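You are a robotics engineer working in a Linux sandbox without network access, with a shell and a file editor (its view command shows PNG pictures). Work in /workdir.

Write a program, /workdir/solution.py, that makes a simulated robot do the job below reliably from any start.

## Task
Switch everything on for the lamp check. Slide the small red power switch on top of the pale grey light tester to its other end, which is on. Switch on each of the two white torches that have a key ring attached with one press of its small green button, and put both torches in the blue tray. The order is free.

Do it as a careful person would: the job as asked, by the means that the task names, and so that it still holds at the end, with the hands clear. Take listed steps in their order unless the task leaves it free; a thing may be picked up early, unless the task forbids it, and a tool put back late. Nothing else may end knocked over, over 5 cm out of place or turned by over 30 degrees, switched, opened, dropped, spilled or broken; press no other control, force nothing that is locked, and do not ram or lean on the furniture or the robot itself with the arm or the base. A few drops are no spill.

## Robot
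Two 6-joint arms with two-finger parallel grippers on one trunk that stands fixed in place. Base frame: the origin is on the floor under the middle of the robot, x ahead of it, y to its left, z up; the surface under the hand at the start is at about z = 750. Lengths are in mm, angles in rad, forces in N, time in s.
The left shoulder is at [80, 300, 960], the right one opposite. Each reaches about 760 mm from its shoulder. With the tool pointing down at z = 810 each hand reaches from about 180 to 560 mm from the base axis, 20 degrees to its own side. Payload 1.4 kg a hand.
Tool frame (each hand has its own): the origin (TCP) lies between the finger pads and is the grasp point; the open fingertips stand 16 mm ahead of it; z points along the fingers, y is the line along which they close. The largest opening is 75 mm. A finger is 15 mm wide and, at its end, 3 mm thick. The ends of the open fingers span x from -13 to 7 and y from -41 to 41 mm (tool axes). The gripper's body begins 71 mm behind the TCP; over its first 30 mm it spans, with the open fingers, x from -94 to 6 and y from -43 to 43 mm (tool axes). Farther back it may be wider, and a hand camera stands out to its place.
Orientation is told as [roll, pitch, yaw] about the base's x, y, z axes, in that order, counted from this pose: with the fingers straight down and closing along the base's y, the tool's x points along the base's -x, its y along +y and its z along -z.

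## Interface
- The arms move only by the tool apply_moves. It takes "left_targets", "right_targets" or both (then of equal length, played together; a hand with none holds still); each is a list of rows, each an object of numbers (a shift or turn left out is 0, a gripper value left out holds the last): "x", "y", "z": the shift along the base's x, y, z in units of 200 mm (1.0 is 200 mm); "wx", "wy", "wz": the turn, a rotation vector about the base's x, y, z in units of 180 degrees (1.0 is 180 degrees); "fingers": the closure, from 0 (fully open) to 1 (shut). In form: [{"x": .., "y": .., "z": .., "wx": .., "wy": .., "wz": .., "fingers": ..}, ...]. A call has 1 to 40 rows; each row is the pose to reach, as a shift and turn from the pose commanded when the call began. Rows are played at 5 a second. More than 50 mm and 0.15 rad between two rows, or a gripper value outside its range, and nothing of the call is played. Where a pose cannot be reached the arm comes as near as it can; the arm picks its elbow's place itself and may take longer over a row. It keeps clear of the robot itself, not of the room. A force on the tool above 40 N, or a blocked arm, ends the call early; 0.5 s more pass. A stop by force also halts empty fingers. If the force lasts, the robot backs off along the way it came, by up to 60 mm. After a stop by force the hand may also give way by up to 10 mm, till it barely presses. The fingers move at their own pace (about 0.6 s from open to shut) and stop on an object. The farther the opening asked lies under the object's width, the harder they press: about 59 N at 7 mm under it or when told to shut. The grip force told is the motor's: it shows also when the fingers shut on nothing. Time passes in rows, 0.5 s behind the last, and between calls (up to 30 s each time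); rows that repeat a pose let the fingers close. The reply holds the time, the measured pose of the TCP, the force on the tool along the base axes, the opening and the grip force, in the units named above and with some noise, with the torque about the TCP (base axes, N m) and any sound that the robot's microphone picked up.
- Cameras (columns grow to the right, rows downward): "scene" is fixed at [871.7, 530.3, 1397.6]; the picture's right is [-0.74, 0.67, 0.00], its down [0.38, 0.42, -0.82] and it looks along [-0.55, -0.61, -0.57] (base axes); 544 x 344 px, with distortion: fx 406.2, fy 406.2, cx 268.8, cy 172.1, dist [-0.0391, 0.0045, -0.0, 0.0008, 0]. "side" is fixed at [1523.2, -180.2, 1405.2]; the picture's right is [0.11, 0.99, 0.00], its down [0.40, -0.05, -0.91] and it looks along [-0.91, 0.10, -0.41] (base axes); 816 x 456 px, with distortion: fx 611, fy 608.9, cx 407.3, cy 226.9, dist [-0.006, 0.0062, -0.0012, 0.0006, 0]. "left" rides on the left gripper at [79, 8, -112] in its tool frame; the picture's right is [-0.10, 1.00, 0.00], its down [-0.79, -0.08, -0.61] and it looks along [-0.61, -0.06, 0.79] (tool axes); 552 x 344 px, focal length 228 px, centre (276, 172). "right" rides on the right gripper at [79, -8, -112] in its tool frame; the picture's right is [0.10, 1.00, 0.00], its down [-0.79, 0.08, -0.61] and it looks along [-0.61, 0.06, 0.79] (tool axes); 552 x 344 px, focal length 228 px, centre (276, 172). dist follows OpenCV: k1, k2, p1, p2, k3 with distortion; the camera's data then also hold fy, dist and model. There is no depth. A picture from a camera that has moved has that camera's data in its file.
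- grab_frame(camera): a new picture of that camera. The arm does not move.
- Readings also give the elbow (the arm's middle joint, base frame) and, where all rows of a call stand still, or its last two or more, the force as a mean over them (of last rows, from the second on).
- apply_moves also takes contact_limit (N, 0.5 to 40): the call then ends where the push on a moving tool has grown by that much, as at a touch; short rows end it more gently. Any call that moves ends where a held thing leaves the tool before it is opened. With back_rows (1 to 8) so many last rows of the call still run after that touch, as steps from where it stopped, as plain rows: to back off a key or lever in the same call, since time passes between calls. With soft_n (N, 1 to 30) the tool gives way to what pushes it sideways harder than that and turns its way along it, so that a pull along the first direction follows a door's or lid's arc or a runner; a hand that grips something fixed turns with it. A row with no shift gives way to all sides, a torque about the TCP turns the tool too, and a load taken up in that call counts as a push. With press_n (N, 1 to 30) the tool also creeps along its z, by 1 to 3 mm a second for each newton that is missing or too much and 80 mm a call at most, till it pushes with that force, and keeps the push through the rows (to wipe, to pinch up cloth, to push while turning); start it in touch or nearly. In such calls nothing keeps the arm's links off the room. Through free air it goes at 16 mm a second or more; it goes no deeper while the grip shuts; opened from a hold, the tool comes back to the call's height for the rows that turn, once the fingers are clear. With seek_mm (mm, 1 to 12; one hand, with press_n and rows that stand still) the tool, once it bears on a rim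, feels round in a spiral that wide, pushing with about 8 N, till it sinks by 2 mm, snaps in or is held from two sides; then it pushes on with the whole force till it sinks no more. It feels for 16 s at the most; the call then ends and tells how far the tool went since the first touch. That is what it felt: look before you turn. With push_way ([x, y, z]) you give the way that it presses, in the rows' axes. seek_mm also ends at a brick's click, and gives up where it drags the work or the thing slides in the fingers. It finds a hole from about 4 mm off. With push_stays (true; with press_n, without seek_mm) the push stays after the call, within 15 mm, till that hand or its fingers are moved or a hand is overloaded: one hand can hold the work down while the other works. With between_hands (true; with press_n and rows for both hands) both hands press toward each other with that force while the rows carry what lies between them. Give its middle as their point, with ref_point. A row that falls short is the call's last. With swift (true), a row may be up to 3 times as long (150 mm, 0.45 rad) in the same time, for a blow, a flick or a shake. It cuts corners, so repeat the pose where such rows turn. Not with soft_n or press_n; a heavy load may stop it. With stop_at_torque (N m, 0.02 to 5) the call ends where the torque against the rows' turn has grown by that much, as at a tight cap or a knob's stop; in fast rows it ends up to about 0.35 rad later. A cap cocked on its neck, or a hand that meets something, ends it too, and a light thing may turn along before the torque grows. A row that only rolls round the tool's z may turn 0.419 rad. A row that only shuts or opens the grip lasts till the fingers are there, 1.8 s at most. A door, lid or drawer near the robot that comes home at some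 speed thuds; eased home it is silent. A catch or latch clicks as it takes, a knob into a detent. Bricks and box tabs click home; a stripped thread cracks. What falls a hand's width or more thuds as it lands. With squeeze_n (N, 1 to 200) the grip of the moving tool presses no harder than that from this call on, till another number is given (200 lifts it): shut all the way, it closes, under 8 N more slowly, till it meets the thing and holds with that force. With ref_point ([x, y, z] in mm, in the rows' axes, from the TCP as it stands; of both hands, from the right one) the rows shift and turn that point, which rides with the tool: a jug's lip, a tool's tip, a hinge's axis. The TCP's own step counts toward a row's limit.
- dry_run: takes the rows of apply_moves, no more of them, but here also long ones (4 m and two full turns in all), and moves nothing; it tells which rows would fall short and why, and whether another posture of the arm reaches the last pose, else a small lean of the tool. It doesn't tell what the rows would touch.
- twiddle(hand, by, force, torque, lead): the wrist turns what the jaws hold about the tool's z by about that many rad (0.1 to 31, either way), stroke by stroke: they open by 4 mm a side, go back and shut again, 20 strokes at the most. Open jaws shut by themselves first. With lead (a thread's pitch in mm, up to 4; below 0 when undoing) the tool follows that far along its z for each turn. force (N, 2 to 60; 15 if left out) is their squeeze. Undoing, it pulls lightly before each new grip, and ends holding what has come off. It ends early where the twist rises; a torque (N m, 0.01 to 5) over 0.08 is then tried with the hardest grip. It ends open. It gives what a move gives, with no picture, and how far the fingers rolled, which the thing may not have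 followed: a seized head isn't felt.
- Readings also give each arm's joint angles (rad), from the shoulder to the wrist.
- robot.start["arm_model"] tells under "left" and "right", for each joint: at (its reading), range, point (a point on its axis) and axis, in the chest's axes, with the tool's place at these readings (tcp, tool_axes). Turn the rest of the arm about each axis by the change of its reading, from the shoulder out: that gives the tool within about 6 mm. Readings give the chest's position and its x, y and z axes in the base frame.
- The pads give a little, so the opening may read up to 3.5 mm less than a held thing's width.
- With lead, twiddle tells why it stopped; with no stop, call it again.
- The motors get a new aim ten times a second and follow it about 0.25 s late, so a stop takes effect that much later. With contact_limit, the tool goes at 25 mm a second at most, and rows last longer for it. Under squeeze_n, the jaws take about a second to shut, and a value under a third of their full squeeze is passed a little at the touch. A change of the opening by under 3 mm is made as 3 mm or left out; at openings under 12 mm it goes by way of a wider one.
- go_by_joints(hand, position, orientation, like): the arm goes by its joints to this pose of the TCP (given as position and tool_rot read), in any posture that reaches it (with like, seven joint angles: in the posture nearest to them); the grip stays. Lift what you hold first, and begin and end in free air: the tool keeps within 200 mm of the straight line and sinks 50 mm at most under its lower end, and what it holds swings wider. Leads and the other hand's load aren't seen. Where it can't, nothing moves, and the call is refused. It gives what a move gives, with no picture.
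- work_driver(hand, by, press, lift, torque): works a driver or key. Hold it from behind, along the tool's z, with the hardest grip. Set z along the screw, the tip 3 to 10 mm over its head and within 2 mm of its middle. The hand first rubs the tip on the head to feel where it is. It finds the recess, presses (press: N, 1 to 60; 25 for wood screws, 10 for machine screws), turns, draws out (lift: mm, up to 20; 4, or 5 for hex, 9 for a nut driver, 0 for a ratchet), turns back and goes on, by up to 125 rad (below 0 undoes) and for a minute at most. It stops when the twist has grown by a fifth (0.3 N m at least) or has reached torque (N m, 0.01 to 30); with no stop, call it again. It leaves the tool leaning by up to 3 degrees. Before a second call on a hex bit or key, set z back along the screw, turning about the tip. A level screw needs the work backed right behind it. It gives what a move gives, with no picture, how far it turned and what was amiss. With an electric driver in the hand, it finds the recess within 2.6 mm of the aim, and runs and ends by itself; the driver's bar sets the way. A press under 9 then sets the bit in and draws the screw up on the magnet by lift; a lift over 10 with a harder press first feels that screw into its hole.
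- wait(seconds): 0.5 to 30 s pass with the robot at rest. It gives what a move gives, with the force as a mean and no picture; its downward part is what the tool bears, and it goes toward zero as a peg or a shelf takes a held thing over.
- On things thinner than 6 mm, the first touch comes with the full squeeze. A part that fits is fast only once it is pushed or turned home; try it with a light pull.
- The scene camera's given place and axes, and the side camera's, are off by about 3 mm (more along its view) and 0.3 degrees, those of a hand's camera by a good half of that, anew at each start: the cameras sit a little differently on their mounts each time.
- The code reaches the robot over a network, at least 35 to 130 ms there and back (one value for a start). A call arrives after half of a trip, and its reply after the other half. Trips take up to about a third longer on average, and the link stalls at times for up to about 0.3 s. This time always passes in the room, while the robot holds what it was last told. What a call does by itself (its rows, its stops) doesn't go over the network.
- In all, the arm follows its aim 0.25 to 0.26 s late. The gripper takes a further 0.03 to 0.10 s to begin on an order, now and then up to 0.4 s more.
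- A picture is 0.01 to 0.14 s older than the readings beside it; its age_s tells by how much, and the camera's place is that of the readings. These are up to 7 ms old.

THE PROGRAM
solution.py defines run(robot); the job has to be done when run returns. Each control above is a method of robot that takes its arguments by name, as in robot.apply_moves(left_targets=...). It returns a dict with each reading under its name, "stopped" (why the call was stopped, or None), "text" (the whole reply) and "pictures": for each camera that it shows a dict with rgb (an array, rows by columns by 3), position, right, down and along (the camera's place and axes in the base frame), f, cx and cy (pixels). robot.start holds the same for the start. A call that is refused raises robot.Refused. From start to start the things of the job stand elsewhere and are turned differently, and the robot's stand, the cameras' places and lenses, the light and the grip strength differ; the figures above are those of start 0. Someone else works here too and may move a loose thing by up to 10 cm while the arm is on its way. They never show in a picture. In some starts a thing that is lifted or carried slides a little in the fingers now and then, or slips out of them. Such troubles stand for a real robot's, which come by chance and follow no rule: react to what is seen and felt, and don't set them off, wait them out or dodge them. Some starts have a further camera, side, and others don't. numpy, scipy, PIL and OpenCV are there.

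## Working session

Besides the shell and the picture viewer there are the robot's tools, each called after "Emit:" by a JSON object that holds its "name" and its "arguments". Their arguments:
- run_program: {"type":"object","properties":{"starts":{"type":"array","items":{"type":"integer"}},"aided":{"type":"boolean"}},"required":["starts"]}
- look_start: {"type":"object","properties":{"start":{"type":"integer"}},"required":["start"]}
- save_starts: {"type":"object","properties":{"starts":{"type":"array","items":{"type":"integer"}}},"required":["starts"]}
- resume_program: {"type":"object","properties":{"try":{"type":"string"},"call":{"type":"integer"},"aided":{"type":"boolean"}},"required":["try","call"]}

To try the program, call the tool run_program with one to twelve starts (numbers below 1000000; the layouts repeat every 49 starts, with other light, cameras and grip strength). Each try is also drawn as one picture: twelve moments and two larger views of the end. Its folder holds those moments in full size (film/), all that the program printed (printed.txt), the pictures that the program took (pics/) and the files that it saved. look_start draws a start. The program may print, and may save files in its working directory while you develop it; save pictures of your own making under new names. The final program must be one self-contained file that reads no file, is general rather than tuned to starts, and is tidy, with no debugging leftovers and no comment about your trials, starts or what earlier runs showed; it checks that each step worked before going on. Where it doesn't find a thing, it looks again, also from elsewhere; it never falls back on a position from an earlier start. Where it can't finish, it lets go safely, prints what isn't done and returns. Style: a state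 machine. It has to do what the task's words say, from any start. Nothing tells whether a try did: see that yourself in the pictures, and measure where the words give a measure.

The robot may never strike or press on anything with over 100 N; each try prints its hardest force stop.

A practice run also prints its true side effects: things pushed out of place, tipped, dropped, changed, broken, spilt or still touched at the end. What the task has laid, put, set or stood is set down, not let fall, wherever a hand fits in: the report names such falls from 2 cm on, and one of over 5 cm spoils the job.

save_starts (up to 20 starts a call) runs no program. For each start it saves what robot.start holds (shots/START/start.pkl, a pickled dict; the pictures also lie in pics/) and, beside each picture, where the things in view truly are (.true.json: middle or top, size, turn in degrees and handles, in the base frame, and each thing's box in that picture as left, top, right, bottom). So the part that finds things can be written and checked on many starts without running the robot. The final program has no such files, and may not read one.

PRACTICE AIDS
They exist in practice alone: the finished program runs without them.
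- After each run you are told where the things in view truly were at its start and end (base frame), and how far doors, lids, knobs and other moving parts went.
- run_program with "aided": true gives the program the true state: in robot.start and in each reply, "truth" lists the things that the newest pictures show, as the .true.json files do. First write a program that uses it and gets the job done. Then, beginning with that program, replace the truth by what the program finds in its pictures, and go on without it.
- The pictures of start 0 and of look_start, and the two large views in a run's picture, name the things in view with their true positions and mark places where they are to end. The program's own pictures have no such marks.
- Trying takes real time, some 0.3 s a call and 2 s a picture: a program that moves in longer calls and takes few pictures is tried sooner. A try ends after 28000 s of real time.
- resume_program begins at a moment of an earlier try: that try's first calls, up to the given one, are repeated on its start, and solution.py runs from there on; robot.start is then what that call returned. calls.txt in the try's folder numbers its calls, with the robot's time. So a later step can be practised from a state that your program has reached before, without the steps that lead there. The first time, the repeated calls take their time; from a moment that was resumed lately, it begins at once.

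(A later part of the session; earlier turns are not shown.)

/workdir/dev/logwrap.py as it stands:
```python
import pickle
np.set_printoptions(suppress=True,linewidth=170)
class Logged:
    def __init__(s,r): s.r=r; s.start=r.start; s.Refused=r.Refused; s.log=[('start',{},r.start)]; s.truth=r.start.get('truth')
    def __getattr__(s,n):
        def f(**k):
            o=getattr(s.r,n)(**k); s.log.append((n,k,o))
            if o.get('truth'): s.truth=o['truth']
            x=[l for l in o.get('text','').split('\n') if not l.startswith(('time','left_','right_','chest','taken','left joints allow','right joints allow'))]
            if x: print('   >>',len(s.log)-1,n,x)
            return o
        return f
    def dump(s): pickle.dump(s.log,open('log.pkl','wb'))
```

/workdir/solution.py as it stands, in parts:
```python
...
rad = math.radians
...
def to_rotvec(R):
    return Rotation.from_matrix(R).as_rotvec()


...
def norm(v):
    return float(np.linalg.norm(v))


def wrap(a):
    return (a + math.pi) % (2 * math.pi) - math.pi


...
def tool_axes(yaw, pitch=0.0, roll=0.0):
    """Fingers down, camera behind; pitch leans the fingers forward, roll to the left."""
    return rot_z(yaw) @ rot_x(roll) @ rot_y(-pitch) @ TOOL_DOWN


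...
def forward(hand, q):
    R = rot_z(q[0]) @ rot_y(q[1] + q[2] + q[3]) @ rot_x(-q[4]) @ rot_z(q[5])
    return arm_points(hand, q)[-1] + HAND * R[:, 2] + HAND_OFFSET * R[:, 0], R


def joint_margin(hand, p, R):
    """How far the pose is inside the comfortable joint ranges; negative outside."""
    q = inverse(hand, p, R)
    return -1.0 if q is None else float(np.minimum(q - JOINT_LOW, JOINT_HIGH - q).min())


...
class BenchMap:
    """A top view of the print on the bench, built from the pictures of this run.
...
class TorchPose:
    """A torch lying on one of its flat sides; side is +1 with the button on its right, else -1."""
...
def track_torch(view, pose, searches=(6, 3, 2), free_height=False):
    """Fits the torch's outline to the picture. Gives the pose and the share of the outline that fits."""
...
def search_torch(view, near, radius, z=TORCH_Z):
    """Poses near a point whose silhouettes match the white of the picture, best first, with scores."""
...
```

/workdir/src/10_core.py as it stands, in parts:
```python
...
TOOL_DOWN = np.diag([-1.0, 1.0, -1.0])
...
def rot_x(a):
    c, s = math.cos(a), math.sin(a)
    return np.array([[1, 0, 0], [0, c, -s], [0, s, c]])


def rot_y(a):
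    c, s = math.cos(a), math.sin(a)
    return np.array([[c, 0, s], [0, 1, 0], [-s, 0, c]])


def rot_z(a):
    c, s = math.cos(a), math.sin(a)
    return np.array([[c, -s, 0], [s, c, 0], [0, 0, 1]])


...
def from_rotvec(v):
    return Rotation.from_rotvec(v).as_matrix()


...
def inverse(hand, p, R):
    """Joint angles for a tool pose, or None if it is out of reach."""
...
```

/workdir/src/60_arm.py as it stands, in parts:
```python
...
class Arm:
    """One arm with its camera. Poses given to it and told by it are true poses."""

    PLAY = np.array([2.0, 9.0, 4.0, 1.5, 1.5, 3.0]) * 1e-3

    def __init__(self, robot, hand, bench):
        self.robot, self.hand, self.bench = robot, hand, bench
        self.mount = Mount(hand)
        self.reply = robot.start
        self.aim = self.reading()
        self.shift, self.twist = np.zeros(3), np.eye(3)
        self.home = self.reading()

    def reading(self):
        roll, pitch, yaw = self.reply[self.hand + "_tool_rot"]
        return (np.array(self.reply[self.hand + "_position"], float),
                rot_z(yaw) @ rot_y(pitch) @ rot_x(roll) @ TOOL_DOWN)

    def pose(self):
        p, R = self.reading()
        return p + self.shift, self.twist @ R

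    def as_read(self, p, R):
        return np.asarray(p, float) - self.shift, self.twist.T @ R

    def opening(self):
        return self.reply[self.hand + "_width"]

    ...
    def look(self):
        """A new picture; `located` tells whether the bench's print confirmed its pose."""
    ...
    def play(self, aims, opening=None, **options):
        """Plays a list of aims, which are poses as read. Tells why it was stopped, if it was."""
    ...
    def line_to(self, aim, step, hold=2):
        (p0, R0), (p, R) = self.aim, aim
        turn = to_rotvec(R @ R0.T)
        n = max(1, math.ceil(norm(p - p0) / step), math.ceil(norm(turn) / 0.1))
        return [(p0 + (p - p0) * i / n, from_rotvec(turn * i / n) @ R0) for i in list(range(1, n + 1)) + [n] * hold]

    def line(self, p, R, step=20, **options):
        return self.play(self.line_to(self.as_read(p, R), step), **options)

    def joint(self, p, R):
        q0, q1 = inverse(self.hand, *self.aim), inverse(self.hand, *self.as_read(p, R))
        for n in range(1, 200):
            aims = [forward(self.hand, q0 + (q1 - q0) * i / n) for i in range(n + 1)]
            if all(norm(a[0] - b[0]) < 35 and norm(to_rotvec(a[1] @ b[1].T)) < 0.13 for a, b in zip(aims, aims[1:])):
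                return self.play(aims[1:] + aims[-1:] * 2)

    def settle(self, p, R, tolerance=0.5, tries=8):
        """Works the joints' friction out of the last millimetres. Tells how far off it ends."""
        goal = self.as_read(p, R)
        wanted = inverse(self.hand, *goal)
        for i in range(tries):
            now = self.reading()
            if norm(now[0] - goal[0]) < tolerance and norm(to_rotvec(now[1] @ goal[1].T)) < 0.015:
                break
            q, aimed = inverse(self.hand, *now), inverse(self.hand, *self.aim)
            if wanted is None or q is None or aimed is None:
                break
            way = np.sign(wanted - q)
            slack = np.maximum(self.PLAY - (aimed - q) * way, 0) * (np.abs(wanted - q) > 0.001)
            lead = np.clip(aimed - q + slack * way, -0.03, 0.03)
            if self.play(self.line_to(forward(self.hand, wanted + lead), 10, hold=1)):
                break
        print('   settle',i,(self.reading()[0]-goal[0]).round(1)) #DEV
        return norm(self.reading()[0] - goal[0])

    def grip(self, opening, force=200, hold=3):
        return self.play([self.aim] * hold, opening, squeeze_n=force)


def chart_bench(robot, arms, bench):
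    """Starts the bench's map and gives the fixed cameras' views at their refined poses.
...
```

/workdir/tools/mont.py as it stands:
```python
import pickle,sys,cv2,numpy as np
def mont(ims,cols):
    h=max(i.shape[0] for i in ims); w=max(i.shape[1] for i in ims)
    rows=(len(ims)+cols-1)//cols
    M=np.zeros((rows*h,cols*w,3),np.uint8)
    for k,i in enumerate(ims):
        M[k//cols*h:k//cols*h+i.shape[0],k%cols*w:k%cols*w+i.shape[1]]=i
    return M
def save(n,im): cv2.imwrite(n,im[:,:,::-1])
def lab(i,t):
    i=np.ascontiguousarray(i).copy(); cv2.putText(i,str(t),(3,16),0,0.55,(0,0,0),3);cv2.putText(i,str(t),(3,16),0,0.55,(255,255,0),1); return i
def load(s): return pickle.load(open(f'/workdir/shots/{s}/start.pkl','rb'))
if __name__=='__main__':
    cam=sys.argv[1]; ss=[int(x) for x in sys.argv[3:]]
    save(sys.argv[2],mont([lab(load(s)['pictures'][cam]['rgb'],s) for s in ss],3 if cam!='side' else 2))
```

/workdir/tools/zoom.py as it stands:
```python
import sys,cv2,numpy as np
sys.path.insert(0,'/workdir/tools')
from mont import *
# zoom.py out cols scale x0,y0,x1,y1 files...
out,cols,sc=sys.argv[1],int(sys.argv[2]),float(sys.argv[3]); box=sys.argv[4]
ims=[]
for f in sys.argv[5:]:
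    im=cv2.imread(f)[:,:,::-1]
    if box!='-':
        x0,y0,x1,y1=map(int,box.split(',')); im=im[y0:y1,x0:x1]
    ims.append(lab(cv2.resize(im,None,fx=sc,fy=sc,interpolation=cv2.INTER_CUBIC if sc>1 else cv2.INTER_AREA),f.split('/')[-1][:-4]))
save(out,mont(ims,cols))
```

```bash
cd /workdir; for s in 5 10 19 1; do cat runs/008_start$s/res.txt | cut -c1-200; done
```

```text
(0.6677950320564832, 1, 1) {'name': 'torch', 'centre': [376.0, -88.0, 762.0], 'size': [63.0, 26.0, 32.0], 'yaw': 140.0, 'tilt': 100, 'foot_top_z': [745.0, 779.0]}
d1 x14 dy0 z773 y1 p0 r0 | true [14.4  0.4] 771.8 q 0.92 [(4, 29.0, 0), (10, 29.0, 0), (20, 28.5, 0)] open 0 btn [0.4] moved [-0.1  2.5] -0.1 0.83
d1 x15 dy0 z773 y1 p0 r0 | true [15.2  1.5] 772.7 q 0.98 [(4, 29.0, 0), (10, 29.0, 0), (20, 28.8, 0)] open 0 btn [0.4] moved [-0.  2.] -0.1 0.93
d1 x16 dy0 z773 y1 p0 r0 | true [16.2  1.1] 773.3 q 0.96 [(4, 28.5, 1)] open 0 btn [0.6] moved [ 0.1 -0.3] 0.7 0.85
d1 x17 dy0 z773 y1 p0 r0 | true [16.7  1. ] 772.4 q 1.0 [(4, 29.0, 0), (10, 28.5, 1)] open 0 btn [0.6] moved [-0.1  0.5] 0.9 0.88
d1 x18 dy0 z773 y1 p0 r0 | true [17.8  1.1] 772.6 q 0.94 [(4, 27.2, 1)] open 0 btn [] moved [-1.3  0.1] -4.3 0.7
d1 x19 dy0 z773 y1 p0 r0 | true [20.3  3.6] 771.4 q 0.93 [(4, 26.0, 2)] open 0 btn [] moved [-1.6  4.3] -1.9 0.63
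d1 x20 dy0 z773 y1 p0 r0 | true [20.3  2.5] 773.9 q 1.0 [(4, 25.5, 1)] open 0 btn [] moved [-0.2 -1.7] 0.3 0.68
d1 x21 dy0 z773 y1 p0 r0 | true [20.6  1. ] 772.7 q 1.0 [(4, 26.0, 1)] open 0 btn [] moved [-0.4 -0.5] -1.9 0.62
d1 x22 dy0 z773 y1 p0 r0 | true [21.7 -0.1] 773.9 q 1.0 [(4, 25.2, 0), (10, 25.2, 0), (20, 25.0, 0)] open 0 btn [] moved [ 0.3 -1.8] 1.6 0.67
d1 x24 dy0 z773 y1 p0 r0 | true [23.9  1. ] 773.2 q 0.98 [(4, 25.2, 0), (10, 25.2, 0), (20, 25.0, 0)] open 0 btn [] moved [ 0.7 -2.3] 2.7 0.72
(0.6872915959229631, 1, 1) {'name': 'torch', 'centre': [368.0, -116.0, 762.0], 'size': [63.0, 26.0, 32.0], 'yaw': 165.0, 'tilt': 100, 'foot_top_z': [745.0, 779.0]}
d1 x16 dy0 z770 y1 p0 r0 | true [15.9  0.8] 771.5 q 0.71 [(4, 29.7, 0), (10, 29.2, 0), (20, 28.9, 0)] open 0 btn [0.1] moved [-2.3 -1.5] -0.1 0.55
d1 x18 dy0 z770 y1 p0 r0 | true [18.   1.2] 769.0 q 0.75 [(4, 29.2, 0), (10, 29.2, 0), (20, 28.6, 0)] open 0 btn [0.3] moved [0.  0.4] -0.2 0.65
d1 x20 dy0 z770 y1 p0 r0 | true [19.8  1.3] 767.6 q 0.77 [(4, 28.1, 1)] open 0 btn [0.5] moved [-0.4  1.5] -0.2 0.54
d1 x22 dy0 z770 y1 p0 r0 | true [22.1  0.8] 770.3 q 0.71 [(4, 25.6, 2)] open 0 btn [] moved [-2.8 -1.9] 0.5 0.59
d1 x24 dy0 z770 y1 p0 r0 | true [23.7  1. ] 770.0 q 0.66 [(4, 26.2, 0), (10, 25.8, 1)] open 0 btn [] moved [-0.7 -0.3] 7.0 0.52
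d1 x12 dy0 z776 y1 p0 r0 | true [12.1  1.3] 778.0 q 0.95 [(4, 28.9, 1)] open 0 btn [0.2] moved [-0.2 -2. ] 0.1 0.93
d1 x14 dy0 z776 y1 p0 r0 | true [14.3  1.2] 777.1 q 0.98 [(4, 28.8, 1)] open 0 btn [0.5] moved [ 0.  -1.2] 0.3 0.93
d1 x16 dy0 z776 y1 p0 r0 | true [15.6  1. ] 776.8 q 0.95 [(4, 26.7, 1)] open 0 btn [] moved [-1.3 -0.9] -4.2 0.79
d1 x18 dy0 z776 y1 p0 r0 | true [17.9  0.4] 777.4 q 0.94 [(4, 26.4, 1)] open 0 btn [] moved [-0.1 -3. ] -2.5 0.76
d1 x20 dy0 z776 y1 p0 r0 | true [20.5  1.3] 775.1 q 0.9 [(4, 25.5, 0), (10, 25.5, 0), (20, 25.1, 0)] open 0 btn [] moved [-0.2 -0.1] 0.8 0.63
(0.5472630654111008, 1, 1) {'name': 'torch', 'centre': [360.0, -31.0, 762.0], 'size': [63.0, 26.0, 32.0], 'yaw': 99.0, 'tilt': 100, 'foot_top_z': [745.0, 779.0]}
d0 x6 dy0 z773 y1 p0 r0 | true [5.6 2.1] 772.3 q 0.93 [(4, 30.4, 0), (10, 30.4, 0), (20, 30.2, 0)] open 0 btn [] moved [0.3 2.3] -0.4 0.75
d0 x7 dy0 z773 y1 p0 r0 | true [ 7.4 -0.8] 773.3 q 0.94 [(4, 29.9, 0), (10, 29.4, 0), (20, 29.1, 0)] open 0 btn [] moved [ 0.1 -1.4] 0.2 0.81
d0 x8 dy0 z773 y1 p0 r0 | true [8.  1.2] 773.7 q 0.97 [(4, 29.4, 0), (10, 29.4, 0), (20, 28.9, 0)] open 0 btn [] moved [0.3 0.3] 0.0 0.85
d0 x9 dy0 z773 y1 p0 r0 | true [9.1 0.8] 773.1 q 0.95 [(4, 28.6, 1)] open 0 btn [] moved [ 0.3 -2.4] 0.4 0.76
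d0 x10 dy0 z773 y1 p0 r0 | true [9.9 1.1] 775.1 q 0.94 [(4, 26.8, 1)] open 0 btn [] moved [-1.8 -3.4] -4.3 0.9
d0 x11 dy0 z773 y1 p0 r0 | true [11.3  0.9] 771.5 q 0.94 [(4, 28.6, 1)] open 0 btn [] moved [-0.3  0.2] -0.8 0.79
d0 x12 dy0 z773 y1 p0 r0 | true [10.4  2.7] 769.0 q 0.96 [(4, 29.4, 0), (10, 28.6, 1)] open 0 btn [] moved [-0.2  1.4] 0.2 0.79
d0 x13 dy0 z773 y1 p0 r0 | true [12.8  1. ] 773.3 q 0.96 [(4, 26.8, 1)] open 0 btn [] moved [-2.1  0.3] -3.5 0.81
d0 x14 dy0 z773 y1 p0 r0 | true [14.4  1.1] 773.6 q 0.93 [(4, 26.5, 1)] open 0 btn [] moved [-0.9 -1.1] -2.9 0.88
d0 x16 dy0 z773 y1 p0 r0 | true [15.8  0.9] 773.8 q 0.92 [(4, 25.2, 1)] open 0 btn [] moved [ 0.5 -2.9] 2.6 0.89
(0.7461597234244826, 0, 1) {'name': 'torch', 'centre': [374.0, 215.0, 762.0], 'size': [63.0, 26.0, 32.0], 'yaw': 58.0, 'tilt': 100, 'foot_top_z': [745.0, 779.0]}
d0 x7 dy0 z770 y1 p0 r0 | true [6.4 1.7] 769.9 q 0.96 [(4, 30.4, 0), (10, 30.4, 0), (20, 30.1, 0)] open 0 btn [] moved [0.3 4.2] -1.4 0.89
d0 x9 dy0 z770 y1 p0 r0 | true [8.3 2.3] 768.6 q 0.91 [(4, 29.1, 0), (10, 29.1, 0), (20, 28.8, 0)] open 0 btn [] moved [-0.  2.] -0.3 0.89
d0 x11 dy0 z770 y1 p0 r0 | true [10.7  1. ] 768.9 q 0.92 [(4, 28.5, 1)] open 0 btn [] moved [0.  1.2] 1.3 0.84
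d0 x13 dy0 z770 y1 p0 r0 | true [12.7  0.3] 770.2 q 0.93 [(4, 25.6, 1)] open 0 btn [] moved [-0.7 -0. ] 1.8 0.9
d0 x15 dy0 z770 y1 p0 r0 | true [15.6  0.3] 771.5 q 0.96 [(4, 25.6, 0), (10, 25.6, 0), (20, 25.3, 0)] open 0 btn [] moved [0.2 0.2] 0.9 0.91
d0 x7 dy0 z776 y1 p0 r0 | true [6.7 1.6] 775.4 q 0.92 [(4, 30.1, 0), (10, 29.4, 0), (20, 29.1, 1)] open 0 btn [] moved [-1.1  0.5] -4.6 0.89
d0 x9 dy0 z776 y1 p0 r0 | true [8.9 1. ] 775.8 q 0.97 [(4, 28.8, 1)] open 0 btn [] moved [-0.3  0.4] -0.7 0.93
d0 x11 dy0 z776 y1 p0 r0 | true [10.7  1.5] 775.2 q 0.95 [(4, 28.5, 1)] open 0 btn [] moved [ 0.1 -0.9] 0.5 0.97
d0 x13 dy0 z776 y1 p0 r0 | true [12.9  1.2] 775.4 q 0.98 [(4, 26.9, 1)] open 0 btn [] moved [-1.6 -0.1] -4.3 0.98
d0 x15 dy0 z776 y1 p0 r0 | true [15.1  1.2] 776.1 q 1.0 [(4, 25.3, 1)] open 0 btn [] moved [ 0.4 -2.3] -0.2 0.94
```

```bash
cd /workdir; grep -h heard runs/008_start*/dbg.txt | awk '{$1="";$2="";print}' | sort | uniq -c; grep -n heard runs/008_start5/dbg.txt runs/008_start10/dbg.txt; ls runs/008_start5/pics | grep png | tr '\n' ' '; ls runs/008_start19/pics | grep png | tr '\n' ' '
```

```text
     25   apply_moves ['heard: click']
      2   apply_moves ['heard: click, click']
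runs/008_start5/dbg.txt:9:   >> 62 apply_moves ['heard: click']
runs/008_start5/dbg.txt:12:   >> 82 apply_moves ['heard: click']
runs/008_start5/dbg.txt:15:   >> 98 apply_moves ['heard: click']
runs/008_start5/dbg.txt:18:   >> 116 apply_moves ['heard: click, click']
runs/008_start5/dbg.txt:21:   >> 138 apply_moves ['heard: click']
runs/008_start5/dbg.txt:24:   >> 156 apply_moves ['heard: click']
runs/008_start10/dbg.txt:9:   >> 33 apply_moves ['heard: click']
runs/008_start10/dbg.txt:12:   >> 44 apply_moves ['heard: click, click']
runs/008_start10/dbg.txt:15:   >> 55 apply_moves ['heard: click']
runs/008_start10/dbg.txt:18:   >> 77 apply_moves ['heard: click']
runs/008_start10/dbg.txt:21:   >> 97 apply_moves ['heard: click']
runs/008_start10/dbg.txt:24:   >> 121 apply_moves ['heard: click']
runs/008_start10/dbg.txt:27:   >> 141 apply_moves ['heard: click']
000_left.png 000_right.png 000_scene.png 000_side.png 003_right.png 005_right.png 015_right.png 030_right.png 035_right.png 042_right.png 056_right.png 061_right.png 068_right.png 076_right.png 080_right.png 092_right.png 100_right.png 104_right.png 112_right.png 118_right.png 123_right.png 128_right.png 139_right.png 144_right.png 153_right.png 164_right.png 169_right.png 177_right.png 184_right.png 189_right.png 196_right.png 210_right.png 214_right.png 224_right.png 232_right.png 000_left.png 000_right.png 000_scene.png 000_side.png 003_right.png 005_right.png 015_right.png 030_right.png 035_right.png 043_right.png 058_right.png 063_right.png 070_right.png 075_right.png 080_right.png 091_right.png 095_right.png 100_right.png 106_right.png 113_right.png 118_right.png 129_right.png 134_right.png 138_right.png 149_right.png 162_right.png 166_right.png 173_right.png 176_right.png 181_right.png 185_right.png 190_right.png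 194_right.png 205_right.png 216_right.png 
```

```bash
cd /workdir; P=runs/008_start5/pics; Q=runs/008_start19/pics; python tools/zoom.py v/a.png 6 2 210,90,340,230 $P/104_right.png $P/112_right.png $P/118_right.png $P/123_right.png $P/128_right.png $P/139_right.png $P/144_right.png $P/153_right.png $P/164_right.png $P/169_right.png $P/177_right.png $P/184_right.png $Q/080_right.png $Q/091_right.png $Q/095_right.png $Q/100_right.png $Q/106_right.png $Q/113_right.png $Q/118_right.png $Q/129_right.png $Q/134_right.png $Q/138_right.png $Q/149_right.png $Q/162_right.png
```

```text
(no output)
```

View /workdir/v/a.png

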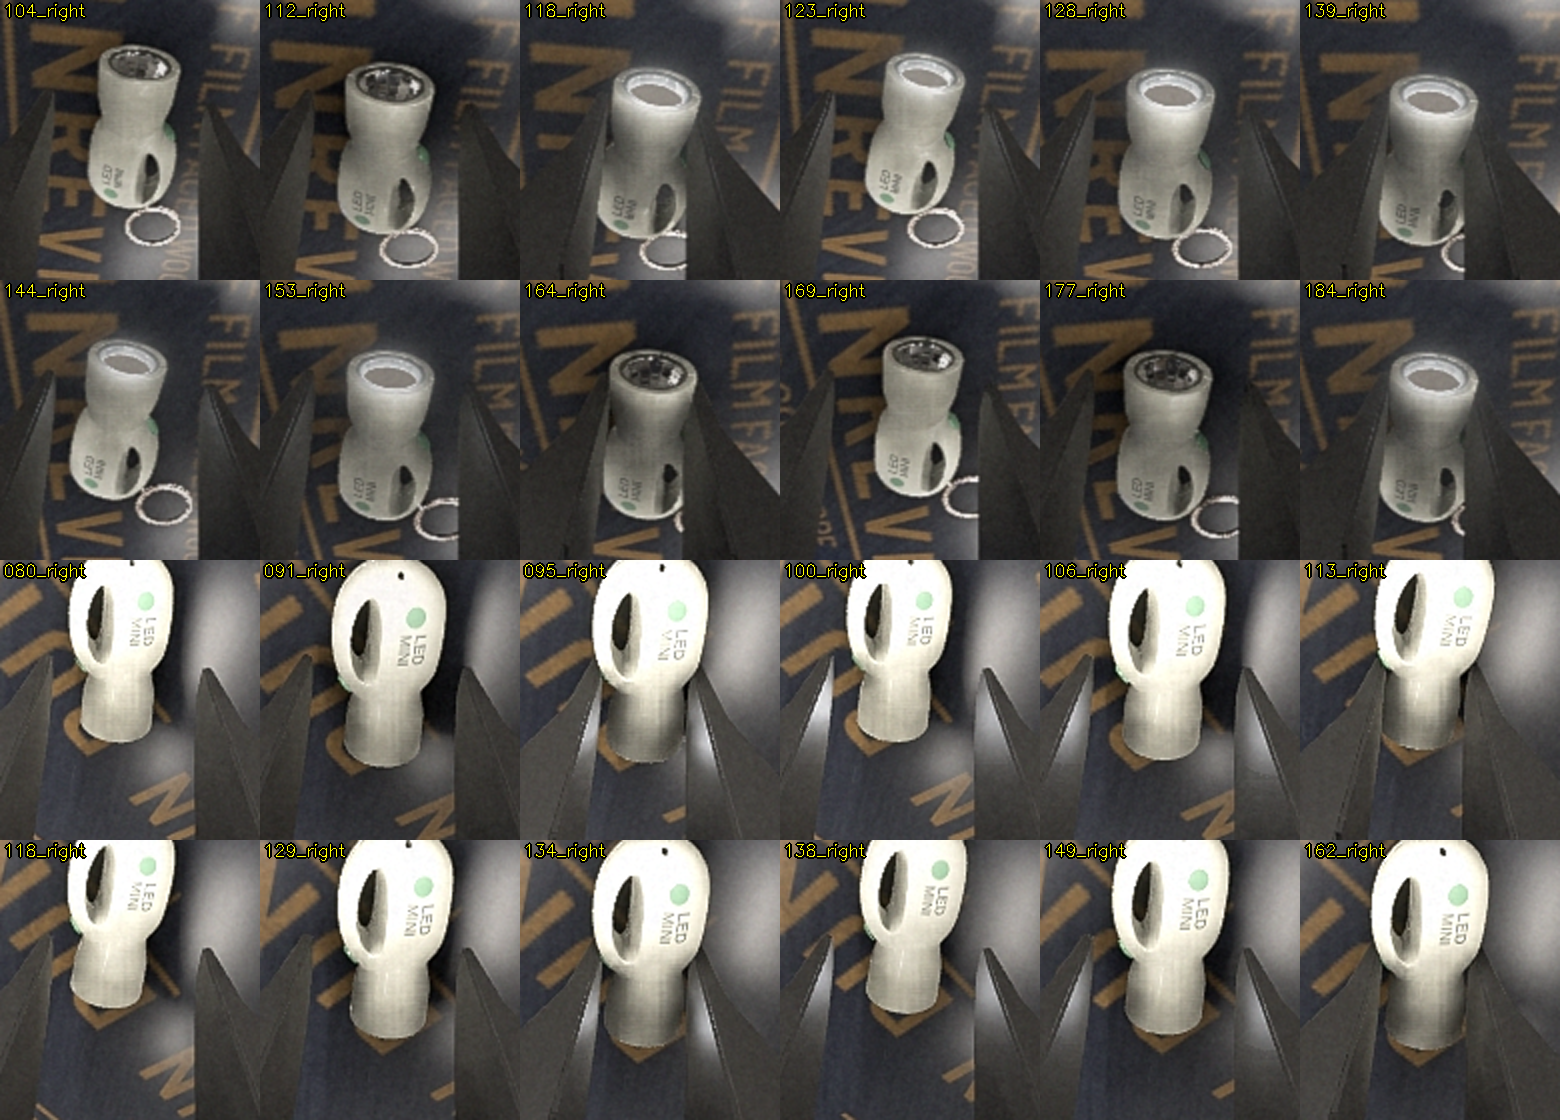

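```bash
cd /workdir; cat > /tmp/j.py <<'EOF'
import pickle,sys
exec(open('/workdir/src/10_core.py').read())
np.set_printoptions(suppress=True,linewidth=190)
L=pickle.load(open(sys.argv[1]+'/log.pkl','rb')); hand=sys.argv[2]
def rd(o):
    r,p,y=o[hand+'_tool_rot']; return np.array(o[hand+'_position']),rot_z(y)@rot_y(p)@rot_x(r)@TOOL_DOWN
aim=rd(L[0][2]); pa=pq=None
for i,(n,k,o) in enumerate(L):
    if n!='apply_moves' or hand+'_targets' not in k: continue
    r=k[hand+'_targets'][-1]
    aim=(aim[0]+200*np.array([r['x'],r['y'],r['z']]),from_rotvec(math.pi*np.array([r['wx'],r['wy'],r['wz']]))@aim[1])
    a=inverse(hand,*aim); q=inverse(hand,*rd(o))
    if pa is not None and int(sys.argv[3])<=i<=int(sys.argv[4]):
        print(i,len(k[hand+'_targets']),'daim',((a-pa)*1e3).round().astype(int),'dq',((q-pq)*1e3).round().astype(int),'lead',((a-q)*1e3).round().astype(int),rd(o)[0])
    pa,pq=a,q
EOF
python /tmp/j.py runs/008_start10 right 3 48; grep settle runs/008_start10/dbg.txt | head -12
```

```text
3 4 daim [  18   59   74 -142   30    6] dq [  15   54   77 -147   14    5] lead [-1 15 -4 -1  8  0] [ 351.7 -106.1  798.5]
5 5 daim [  1  58  26 -85   3   2] dq [  0  62  19 -82   1   0] lead [ 0 11  3 -3 10  2] [ 353.  -105.   773.5]
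6 2 daim [ 0 11  4 -3 10  3] dq [ 0 13  7 -5 11 -1] lead [ 0 10  0 -1  9  5] [ 348.5 -105.3  768.2]
7 3 daim [  0 -20  -8   5  -1   2] dq [-2 -1 -4  3  5  4] lead [ 1 -9 -5  1  4  4] [ 349.4 -104.5  769.4]
9 2 daim [  0  -1  -3   2  -9 -11] dq [ 0  0 -6  4 -5 -6] lead [  1 -10  -2  -1  -1  -1] [ 350.7 -104.8  770.2]
10 8 daim [0 0 0 0 0 0] dq [ 2  0 -2  1 -4  1] lead [ -1 -11   0  -2   2  -2] [ 351.2 -104.5  770.4]
11 8 daim [0 0 0 0 0 0] dq [-1  0 -4  0  2  0] lead [  0 -11   4  -2   1  -2] [ 352.8 -103.8  771.2]
12 8 daim [0 0 0 0 0 0] dq [-1  0  0  1  0 -1] lead [  1 -11   5  -3   1  -1] [ 353.  -104.   771.3]
14 4 daim [0 0 0 0 0 0] dq [0 0 0 0 0 0] lead [  2 -11   5  -3   1  -1] [ 353.1 -104.1  771.3]
15 4 daim [ -1 -47 -21  82   0   2] dq [  1 -50   0  64   1   1] lead [ -1  -9 -16  15   0   0] [ 347.2 -106.9  788.7]
16 3 daim [ 4 -4  8 -3  0  4] dq [ 2 -3 -2  1 -1  2] lead [  1 -10  -7  11   1   2] [ 347.9 -105.8  790. ]
18 5 daim [  1  61  18 -79  -2   3] dq [  1  43   2 -58   1   0] lead [  1   7   9 -11  -2   4] [ 352.3 -102.8  774.4]
19 2 daim [  2   9   9 -11  -2   4] dq [  1   9  10 -12  -3   4] lead [ 2  8  9 -9 -2  4] [ 350.  -104.   769.5]
21 8 daim [0 0 0 0 0 0] dq [-1  4  0 -2  1 -1] lead [ 3  4  9 -7 -3  4] [ 349.9 -104.1  768.4]
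22 8 daim [0 0 0 0 0 0] dq [0 0 0 0 0 0] lead [ 3  4  9 -7 -3  4] [ 349.9 -104.1  768.4]
23 8 daim [0 0 0 0 0 0] dq [0 0 0 0 0 0] lead [ 3  4  9 -7 -3  4] [ 349.9 -104.1  768.4]
25 4 daim [0 0 0 0 0 0] dq [0 0 0 0 0 0] lead [ 3  4  9 -6 -3  4] [ 349.9 -104.1  768.3]
26 4 daim [ -4 -64 -36  93   5  -8] dq [  0 -47 -19  81  -1   1] lead [ -1 -12  -8   5   4  -5] [ 347.  -105.9  788.7]
27 3 daim [ 4 -4  8 -3  0  4] dq [ 0 -4  1 -3  0  0] lead [  2 -12  -2   5   3  -1] [ 347.7 -105.3  789.8]
29 5 daim [ -1  53  31 -85  -3  10] dq [  0  33  22 -75   0   7] lead [ 1  8  7 -5  1  2] [ 350.9 -103.2  773.8]
30 2 daim [ 1  9  7 -5  1  3] dq [-1  7  6 -5  1  1] lead [ 2  9  8 -5  1  4] [ 348.7 -104.5  770.3]
31 2 daim [1 0 1 0 0 1] dq [ 1  2  2 -3  0  0] lead [ 2  8  8 -2  0  5] [ 348.3 -104.2  769.4]
33 8 daim [0 0 0 0 0 0] dq [1 6 3 1 0 1] lead [ 2  2  5 -3  1  4] [ 346.  -105.3  766.9]
35 4 daim [0 0 0 0 0 0] dq [0 0 0 0 0 0] lead [ 2  2  4 -3  1  4] [ 345.9 -105.3  766.9]
36 4 daim [ -3 -64 -35  88   3  -6] dq [ -1 -50 -23  81   1  -1] lead [  0 -12  -8   4   2   0] [ 344.8 -106.3  788.8]
37 3 daim [ 4 -4  7 -3  0  4] dq [ 2 -2  2 -4  0  1] lead [  2 -15  -3   5   2   2] [ 344.7 -105.7  788.8]
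39 5 daim [-10  49  39 -89   0  42] dq [ -5  23  33 -82   0  42] lead [-3 11  3 -2  3  3] [ 348.4 -104.   774.1]
40 2 daim [-3 11  4 -2  3  3] dq [-2 12  3 -4  0  1] lead [-4 10  4  0  5  5] [ 346.5 -105.7  769.6]
42 2 daim [ -8   2 -10   5   3   2] dq [-7  1  0  3  1  3] lead [-6 10 -6  2  7  5] [ 346.9 -107.7  769.3]
43 2 daim [-1  0 -2  0  2  0] dq [-2  2 -4  1  4  0] lead [-5  8 -5  1  5  5] [ 347.7 -107.2  769.4]
44 8 daim [0 0 0 0 0 0] dq [-2  1 -3  4  5  5] lead [-3  8 -2 -3  0  0] [ 347.8 -106.9  769.8]
46 4 daim [0 0 0 0 0 0] dq [-1  1 -2 -1  1 -1] lead [-2  6  0 -2 -1  1] [ 348.5 -106.7  769.7]
47 4 daim [  8 -70 -17  80  -9  -5] dq [  3 -52  -4  71  -5  -2] lead [  3 -12 -13   7  -6  -2] [ 342.9 -109.5  788.4]
48 3 daim [ 4 -4  7 -3  0  4] dq [ 2  1 -2  1  0  0] lead [  5 -17  -4   3  -6   2] [ 342.8 -108.7  788.4]
   settle 2 [-0.7  0.1 -0.1]
   settle 1 [0.1 0.1 0.2]
   settle 1 [ 0.  -0.2 -0.6]
   settle 0 [-0.  -0.2  0. ]
   settle 2 [ 0.3  0.1 -0.6]
   settle 0 [ 0.1 -0.3  0.1]
   settle 1 [ 0.  -0.  -0.5]
   settle 2 [-0.1  0.2 -0.3]
   settle 2 [ 0.4 -0.  -0.3]
   settle 0 [ 0.3 -0.1 -0. ]
   settle 7 [0.1 0.5 0.1]
   settle 7 [-0.2 -0.2 -0.2]
```

```bash
cd /workdir; python - <<'EOF'
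s=open('src/60_arm.py').read()
a=s.index('    def settle('); b=s.index('    def grip(')
s=s[:a]+'''    def settle(self, p, R, tolerance=0.5, tries=8):
        """Nudges the joints over their friction till the tool is at the pose. Tells how far off it ends."""
        goal = self.as_read(p, R)
        wanted = inverse(self.hand, *goal)
        friction = self.FRICTION.copy()
        for i in range(tries):
            now = self.reading()
            q = inverse(self.hand, *now)
            if wanted is None or q is None:
                break
            if norm(now[0] - goal[0]) < tolerance and norm(to_rotvec(now[1] @ goal[1].T)) < 0.015:
                if norm(self.aim[0] - goal[0]) < tolerance:
                    break
            way = np.sign(wanted - q) * (np.abs(wanted - q) > self.NEAR)
            if self.play(self.line_to(forward(self.hand, wanted + way * friction), 10, hold=2) + [goal] * 2):
                break
            reached = inverse(self.hand, *self.reading())
            if reached is not None:
                stuck = np.abs(reached - q) < 0.0005
                friction = np.clip(friction + (wanted - reached) * way + 0.0015 * stuck * np.abs(way), 0, 0.03)
        print('   settle',i,(self.reading()[0]-goal[0]).round(1),(friction*1e3).round()) #DEV
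        return norm(self.reading()[0] - goal[0])

'''+s[b:]
s=s.replace("    PLAY = np.array([2.0, 9.0, 4.0, 1.5, 1.5, 3.0]) * 1e-3\n","    FRICTION = np.array([2.0, 9.0, 5.0, 3.0, 2.0, 3.0]) * 1e-3\n    NEAR = np.array([0.6, 0.8, 0.8, 1.2, 1.2, 3.0]) * 1e-3\n")
open('src/60_arm.py','w').write(s)
EOF
cat > dev/e6.py <<'EOF'
import sys,os
def seek(arm,near,radius=20):
    v=arm.look()
    c=search_torch(v,near,radius)
    a=c[0][1]; b=[p for s,p in c if abs(wrap(p.yaw-a.yaw))>2][0]
    t,q=max((track_torch(v,TorchPose(p.p,p.yaw,1)) for p in (a,b)),key=lambda r:r[1])
    return t,q
def run(robot):
    r=Logged(robot)
    out=open('res.txt','w'); so=sys.stdout; sys.stdout=open('dbg.txt','w')
    try:
        bench=BenchMap(); arms=[Arm(r,h,bench) for h in ('left','right')]
        chart_bench(r,arms,bench)
        s=int(os.getcwd().split('start')[-1]); rng=np.random.default_rng(s); U=lambda a:round(rng.uniform(-a,a),1)
        plan=eval(open('/workdir/dev/plan.txt').read(),dict(U=U))[s]
        def goal(t,d,x,dyaw,z,y=1.0,pitch=0,roll=0):
            return np.r_[(t.p+rot_z(t.yaw)@[x,y,0])[:2],z],tool_axes(t.yaw+math.pi*d+rad(dyaw),rad(pitch),rad(roll))
        d=plan[0][0]
        best=max(((joint_margin(A.hand,*goal(TorchPose(T['centre'],rad(T['yaw'])),d,10,0,773)),i,j) for i,A in enumerate(arms) for j,T in enumerate(r.truth) if T['name']=='torch'))
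        A=arms[best[1]]; T=r.truth[best[2]]; print(s,best,file=out)
        t=TorchPose(T['centre'],rad(T['yaw']))
        p,R=goal(t,d,10,0,830); A.joint(p,R); t,q=seek(A,t.p)
        p,R=goal(t,d,10,0,795); A.line(p,R,opening=48); t,q=seek(A,t.p)
        p,R=goal(t,d,10,0,775); A.line(p,R,10); t,q=track_torch(A.look(),t)
        for d,x,dy,z,y,pitch,roll,steps in plan:
            p,R=goal(t,d,x,dy,z,y,pitch,roll); A.line(p,R,10); A.settle(p,R)
            t,q=track_torch(A.look(),t,(3,2))
            e=rot_z(-t.yaw)@(A.pose()[0]-t.p); zz=A.pose()[0][2]
            res=[]
            for w,f in steps:
                A.grip(w,f,hold=8); n=A.reply['text'].count('click'); res.append((w,f,A.opening(),A.reply[A.hand+'_finger_force'],n))
                if n: break
            A.grip(48,hold=4); n=A.reply['text'].count('click')
            t2,q2=track_torch(A.look(),t)
            if q2<0.8: t2,q2=seek(A,t.p)
            print(f'd{d} x{x:.1f} dy{dy} z{z:.1f} y{y:.1f} p{pitch} r{roll} | true',e[:2].round(1),zz.round(1),'q',round(q,2),res,'open',n,'moved',(rot_z(-t.yaw)@(t2.p-t.p))[:2].round(1),round(math.degrees(t2.yaw-t.yaw),1),round(q2,2),file=out,flush=True)
            t=t2
    finally:
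        r.dump(); sys.stdout=so
EOF
cat > dev/plan.txt <<'EOF'
{19:[(0,10.5+U(2),U(4),774+U(2),1+U(2),0,0,[(27.5,6),(0,12)]) for i in range(14)],
 29:[(0,10.5+U(2),U(4),774+U(2),1+U(2),0,0,[(0,5),(0,12)]) for i in range(14)],
 25:[(0,12+U(2),U(4),774+U(2),1+U(2),0,0,[(27.5,6),(0,12)]) for i in range(14)],
 27:[(1,17+U(2),U(4),774+U(1),1+U(2),0,0,[(27.5,6),(0,12)]) for i in range(14)]}
EOF
cat src/*.py dev/logwrap.py dev/e6.py > solution.py
```

```text
(no output)
```

Emit:
{"name": "run_program", "arguments": {"starts": [19,29,25,27], "aided": true}}

```text
start 19: the program ran to its end; ended at 248 s after 168 calls; force stops 0; side effects: none; picture: runs/009_start19/film.png
truly, at the start (base frame, mm): tester power slider middle [547.0, 171.0, 817.0], slid to 0.0 (shut 0.0, open 10.0); torch middle [360.0, -31.0, 762.0], turned 99.0 degrees; blue parts tray middle [454.0, -297.0, 770.0], turned 120.0 degrees; torch middle [596.0, -88.0, 762.0], turned 29.0 degrees; light tester middle [490.0, 200.0, 781.0], turned -90.0 degrees; press lever middle [639.0, 462.0, 1002.0], turned to -0.0 degrees (shut 0.0, open 100.0); press ram middle [690.0, 420.0, 910.0], slid to -0.0 (shut 0.0, open 52.0); screw jar middle [560.0, 610.0, 780.0], turned 90.0 degrees; mating upper half middle [670.0, 88.0, 757.0], turned 41.0 degrees; torch middle [640.0, 570.0, 762.0], turned 159.0 degrees; light module middle [681.0, -70.0, 755.0], turned -96.0 degrees; hair tie middle [767.0, -412.0, 811.0], turned 90.0 degrees; steel parts dish middle [400.0, 670.0, 767.0], turned 90.0 degrees; light module middle [720.0, -109.0, 755.0], turned -80.0 degrees; tuck box lid middle [770.0, -420.0, 804.0], turned to -0.0 degrees (shut 0.0, open 150.0); lower shell middle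 [685.0, 49.0, 757.0], turned 71.0 degrees
truly, at the end (base frame, mm): tester power slider middle [547.0, 171.0, 817.0], slid to 0.0 (shut 0.0, open 10.0); torch middle [342.0, -41.0, 762.0], turned 59.0 degrees; blue parts tray middle [454.0, -297.0, 770.0], turned 120.0 degrees; torch middle [596.0, -88.0, 762.0], turned 29.0 degrees; light tester middle [490.0, 200.0, 781.0], turned -90.0 degrees; press lever middle [639.0, 462.0, 1002.0], turned to -0.0 degrees (shut 0.0, open 100.0); press ram middle [690.0, 420.0, 910.0], slid to -0.0 (shut 0.0, open 52.0); light module middle [681.0, -70.0, 755.0], turned -96.0 degrees; light module middle [684.0, -11.0, 757.0], turned -131.0 degrees; mating upper half middle [670.0, 88.0, 757.0], turned 41.0 degrees; lower shell middle [685.0, 49.0, 757.0], turned 71.0 degrees; screw jar middle [560.0, 610.0, 780.0], turned 90.0 degrees; light module middle [716.0, -27.0, 757.0], turned -106.0 degrees; light module middle [723.0, -55.0, 757.0], turned 59.0 degrees; light module middle [720.0, -109.0, 755.0], turned -80.0 degrees; torch middle [640.0, 570.0, 762.0], turned 159.0 degrees
truly, parts that move: tester power slider slides from 0 (shut) to 10 (open) mm: 0 at the start, 0 to 0 on the way, 0 at the end; press lever turns from 0 (shut) to 100 (open) degrees: -0 at the start, -0 to -0 on the way, -0 at the end; press ram slides from 0 (shut) to 52 (open) mm: -0 at the start, -0 to -0 on the way, -0 at the end; tuck box lid turns from 0 (shut) to 150 (open) degrees: -0 at the start, -0 to -0 on the way, -0 at the end

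start 29: the program ran to its end; ended at 274 s after 174 calls; force stops 0; side effects: none; picture: runs/009_start29/film.png
truly, at the start (base frame, mm): tester power slider middle [597.0, 171.0, 817.0], slid to 0.0 (shut 0.0, open 10.0); torch middle [429.0, -102.0, 762.0], turned 95.0 degrees; blue parts tray middle [467.0, -291.0, 770.0], turned 1.0 degrees; torch middle [595.0, 4.0, 762.0], turned -103.0 degrees; light tester middle [540.0, 200.0, 781.0], turned -90.0 degrees; press lever middle [689.0, 462.0, 1002.0], turned to -0.0 degrees (shut 0.0, open 100.0); press ram middle [740.0, 420.0, 910.0], slid to -0.0 (shut 0.0, open 52.0); screw jar middle [610.0, 610.0, 780.0], turned 90.0 degrees; steel parts dish middle [450.0, 670.0, 767.0], turned 90.0 degrees; mating upper half middle [720.0, 88.0, 757.0], turned 41.0 degrees; torch middle [690.0, 570.0, 762.0], turned 159.0 degrees; light module middle [731.0, -70.0, 755.0], turned -96.0 degrees; index card middle [660.0, -620.0, 751.0], turned 90.0 degrees; hair tie middle [817.0, -412.0, 811.0], turned 90.0 degrees; microfibre cloth middle [448.0, -713.0, 753.0], its own corners [[556.0, -815.0, 753.0], [551.0, -611.0, 753.0], [345.0, -615.0, 753.0], [350.0, -819.0, 754.0]], 100% lying open; light module middle [770.0, -109.0, 755.0], turned -80.0 degrees
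truly, at the end (base frame, mm): tester power slider middle [597.0, 171.0, 817.0], slid to 0.0 (shut 0.0, open 10.0); torch middle [407.0, -110.0, 762.0], turned 32.0 degrees; blue parts tray middle [467.0, -291.0, 770.0], turned 1.0 degrees; torch middle [595.0, 4.0, 762.0], turned -103.0 degrees; light tester middle [540.0, 200.0, 781.0], turned -90.0 degrees; light module middle [731.0, -70.0, 755.0], turned -96.0 degrees; light module middle [734.0, -11.0, 757.0], turned -131.0 degrees; press lever middle [689.0, 462.0, 1002.0], turned to -0.0 degrees (shut 0.0, open 100.0); lower shell middle [735.0, 49.0, 757.0], turned 71.0 degrees; light module middle [770.0, -109.0, 755.0], turned -80.0 degrees; mating upper half middle [720.0, 88.0, 757.0], turned 41.0 degrees; light module middle [773.0, -55.0, 757.0], turned 59.0 degrees; light module middle [766.0, -27.0, 757.0], turned -106.0 degrees; press ram middle [740.0, 420.0, 910.0], slid to -0.0 (shut 0.0, open 52.0); screw jar middle [610.0, 610.0, 780.0], turned 90.0 degrees; steel parts dish middle [450.0, 670.0, 767.0], turned 90.0 degrees
truly, parts that move: tester power slider slides from 0 (shut) to 10 (open) mm: 0 at the start, 0 to 0 on the way, 0 at the end; press lever turns from 0 (shut) to 100 (open) degrees: -0 at the start, -0 to -0 on the way, -0 at the end; press ram slides from 0 (shut) to 52 (open) mm: -0 at the start, -0 to -0 on the way, -0 at the end; torch button slides from 0 (shut) to 1 (open) mm: -0 at the start, -0 to -0 on the way, -0 at the end

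start 25: the program ran to its end; ended at 223 s after 149 calls; force stops 0; side effects: none; picture: runs/009_start25/film.png
truly, at the start (base frame, mm): tester power slider middle [547.0, 271.0, 817.0], slid to 0.0 (shut 0.0, open 10.0); torch middle [374.0, 94.0, 762.0], turned -87.0 degrees; blue parts tray middle [450.0, -214.0, 770.0], turned 8.0 degrees; torch middle [572.0, -16.0, 762.0], turned 93.0 degrees; light tester middle [490.0, 300.0, 781.0], turned -90.0 degrees; mating upper half middle [670.0, 188.0, 757.0], turned 41.0 degrees; index card middle [610.0, -520.0, 751.0], turned 90.0 degrees; microfibre cloth middle [398.0, -613.0, 753.0], its own corners [[506.0, -715.0, 753.0], [501.0, -511.0, 753.0], [295.0, -515.0, 753.0], [300.0, -719.0, 754.0]], 100% lying open; lower shell middle [685.0, 149.0, 757.0], turned 71.0 degrees; press ram middle [690.0, 520.0, 910.0], slid to -0.0 (shut 0.0, open 52.0); press lever middle [639.0, 562.0, 1002.0], turned to -0.0 degrees (shut 0.0, open 100.0); light module middle [684.0, 89.0, 757.0], turned -131.0 degrees; tuck box lid middle [770.0, -320.0, 804.0], turned to -0.0 degrees (shut 0.0, open 150.0); tuck box middle [767.0, -320.0, 777.0], turned 90.0 degrees; mating upper half middle [730.0, 143.0, 757.0], turned -166.0 degrees; mating upper half middle [749.0, 185.0, 755.0], turned 161.0 degrees
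truly, at the end (base frame, mm): tester power slider middle [547.0, 271.0, 817.0], slid to 0.0 (shut 0.0, open 10.0); torch middle [391.0, 116.0, 762.0], turned -141.0 degrees; blue parts tray middle [450.0, -214.0, 770.0], turned 8.0 degrees; torch middle [572.0, -16.0, 762.0], turned 93.0 degrees; light tester middle [490.0, 300.0, 781.0], turned -90.0 degrees; mating upper half middle [670.0, 188.0, 757.0], turned 41.0 degrees; light module middle [684.0, 89.0, 757.0], turned -131.0 degrees; lower shell middle [685.0, 149.0, 757.0], turned 71.0 degrees; light module middle [681.0, 30.0, 755.0], turned -96.0 degrees; index card middle [610.0, -520.0, 751.0], turned 90.0 degrees; light module middle [716.0, 73.0, 757.0], turned -106.0 degrees; microfibre cloth middle [398.0, -613.0, 753.0], its own corners [[506.0, -715.0, 753.0], [501.0, -511.0, 753.0], [295.0, -515.0, 753.0], [300.0, -719.0, 754.0]], 100% lying open; light module middle [723.0, 45.0, 757.0], turned 59.0 degrees; mating upper half middle [730.0, 143.0, 757.0], turned -166.0 degrees; light module middle [720.0, -9.0, 755.0], turned -80.0 degrees; mating upper half middle [741.0, 113.0, 759.0], turned 112.0 degrees
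truly, parts that move: tester power slider slides from 0 (shut) to 10 (open) mm: 0 at the start, 0 to 0 on the way, 0 at the end; press ram slides from 0 (shut) to 52 (open) mm: -0 at the start, -0 to -0 on the way, -0 at the end; press lever turns from 0 (shut) to 100 (open) degrees: -0 at the start, -0 to -0 on the way, -0 at the end; tuck box lid turns from 0 (shut) to 150 (open) degrees: -0 at the start, -0 to -0 on the way, -0 at the end

start 27: the program ran to its end; ended at 253 s after 159 calls; force stops 0; side effects: none; picture: runs/009_start27/film.png
truly, at the start (base frame, mm): tester power slider middle [372.0, 260.0, 817.0], slid to 0.0 (shut 0.0, open 10.0); torch middle [337.0, 80.0, 762.0], turned -146.0 degrees; blue parts tray middle [588.0, -218.0, 770.0], turned -68.0 degrees; torch middle [433.0, 201.0, 762.0], turned 59.0 degrees; light tester middle [311.0, 240.0, 781.0], turned -45.0 degrees; mating upper half middle [518.0, 288.0, 757.0], turned 86.0 degrees; lower shell middle [556.0, 271.0, 757.0], turned 116.0 degrees; mating upper half middle [576.0, 342.0, 755.0], turned -154.0 degrees; mating upper half middle [592.0, 299.0, 757.0], turned -121.0 degrees; mating upper half middle [606.0, 363.0, 775.0], turned 164.0 degrees; light module middle [598.0, 228.0, 757.0], turned -86.0 degrees; screwdriver direction slider middle [529.0, 485.0, 787.0], slid to 0.0 (shut 0.0, open 7.0); cordless screwdriver middle [539.0, 478.0, 770.0], turned -102.0 degrees; mating upper half middle [621.0, 286.0, 759.0], turned 157.0 degrees; press ram middle [297.0, 537.0, 910.0], slid to -0.0 (shut 0.0, open 52.0); screwdriver run key middle [555.0, 479.0, 787.0], slid to -0.0 (shut 0.0, open 2.0)
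truly, at the end (base frame, mm): tester power slider middle [372.0, 260.0, 817.0], slid to 0.0 (shut 0.0, open 10.0); torch button middle [355.0, 91.0, 764.0], slid to -0.0 (shut 0.0, open 1.0); torch middle [361.0, 81.0, 762.0], turned 179.0 degrees; blue parts tray middle [588.0, -218.0, 770.0], turned -68.0 degrees; torch middle [433.0, 201.0, 762.0], turned 59.0 degrees; light tester middle [311.0, 240.0, 781.0], turned -45.0 degrees; mating upper half middle [518.0, 288.0, 757.0], turned 86.0 degrees; lower shell middle [556.0, 271.0, 757.0], turned 116.0 degrees; light module middle [598.0, 228.0, 757.0], turned -86.0 degrees; light module middle [637.0, 185.0, 755.0], turned -51.0 degrees; light module middle [632.0, 239.0, 757.0], turned -61.0 degrees; mating upper half middle [592.0, 299.0, 757.0], turned -121.0 degrees; light module middle [656.0, 225.0, 757.0], turned 104.0 degrees; mating upper half middle [621.0, 286.0, 759.0], turned 157.0 degrees; mating upper half middle [576.0, 342.0, 755.0], turned -154.0 degrees; light module middle [692.0, 184.0, 755.0], turned -35.0 degrees
truly, parts that move: tester power slider slides from 0 (shut) to 10 (open) mm: 0 at the start, 0 to 0 on the way, 0 at the end; screwdriver direction slider slides from 0 (shut) to 7 (open) mm: 0 at the start, 0 to 0 on the way, 0 at the end; press ram slides from 0 (shut) to 52 (open) mm: -0 at the start, -0 to -0 on the way, -0 at the end; screwdriver run key slides from 0 (shut) to 2 (open) mm: -0 at the start, -0 to -0 on the way, -0 at the end; torch button slides from 0 (shut) to 1 (open) mm: -0 at the start, -0 to 0.8 on the way, -0 at the end
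```

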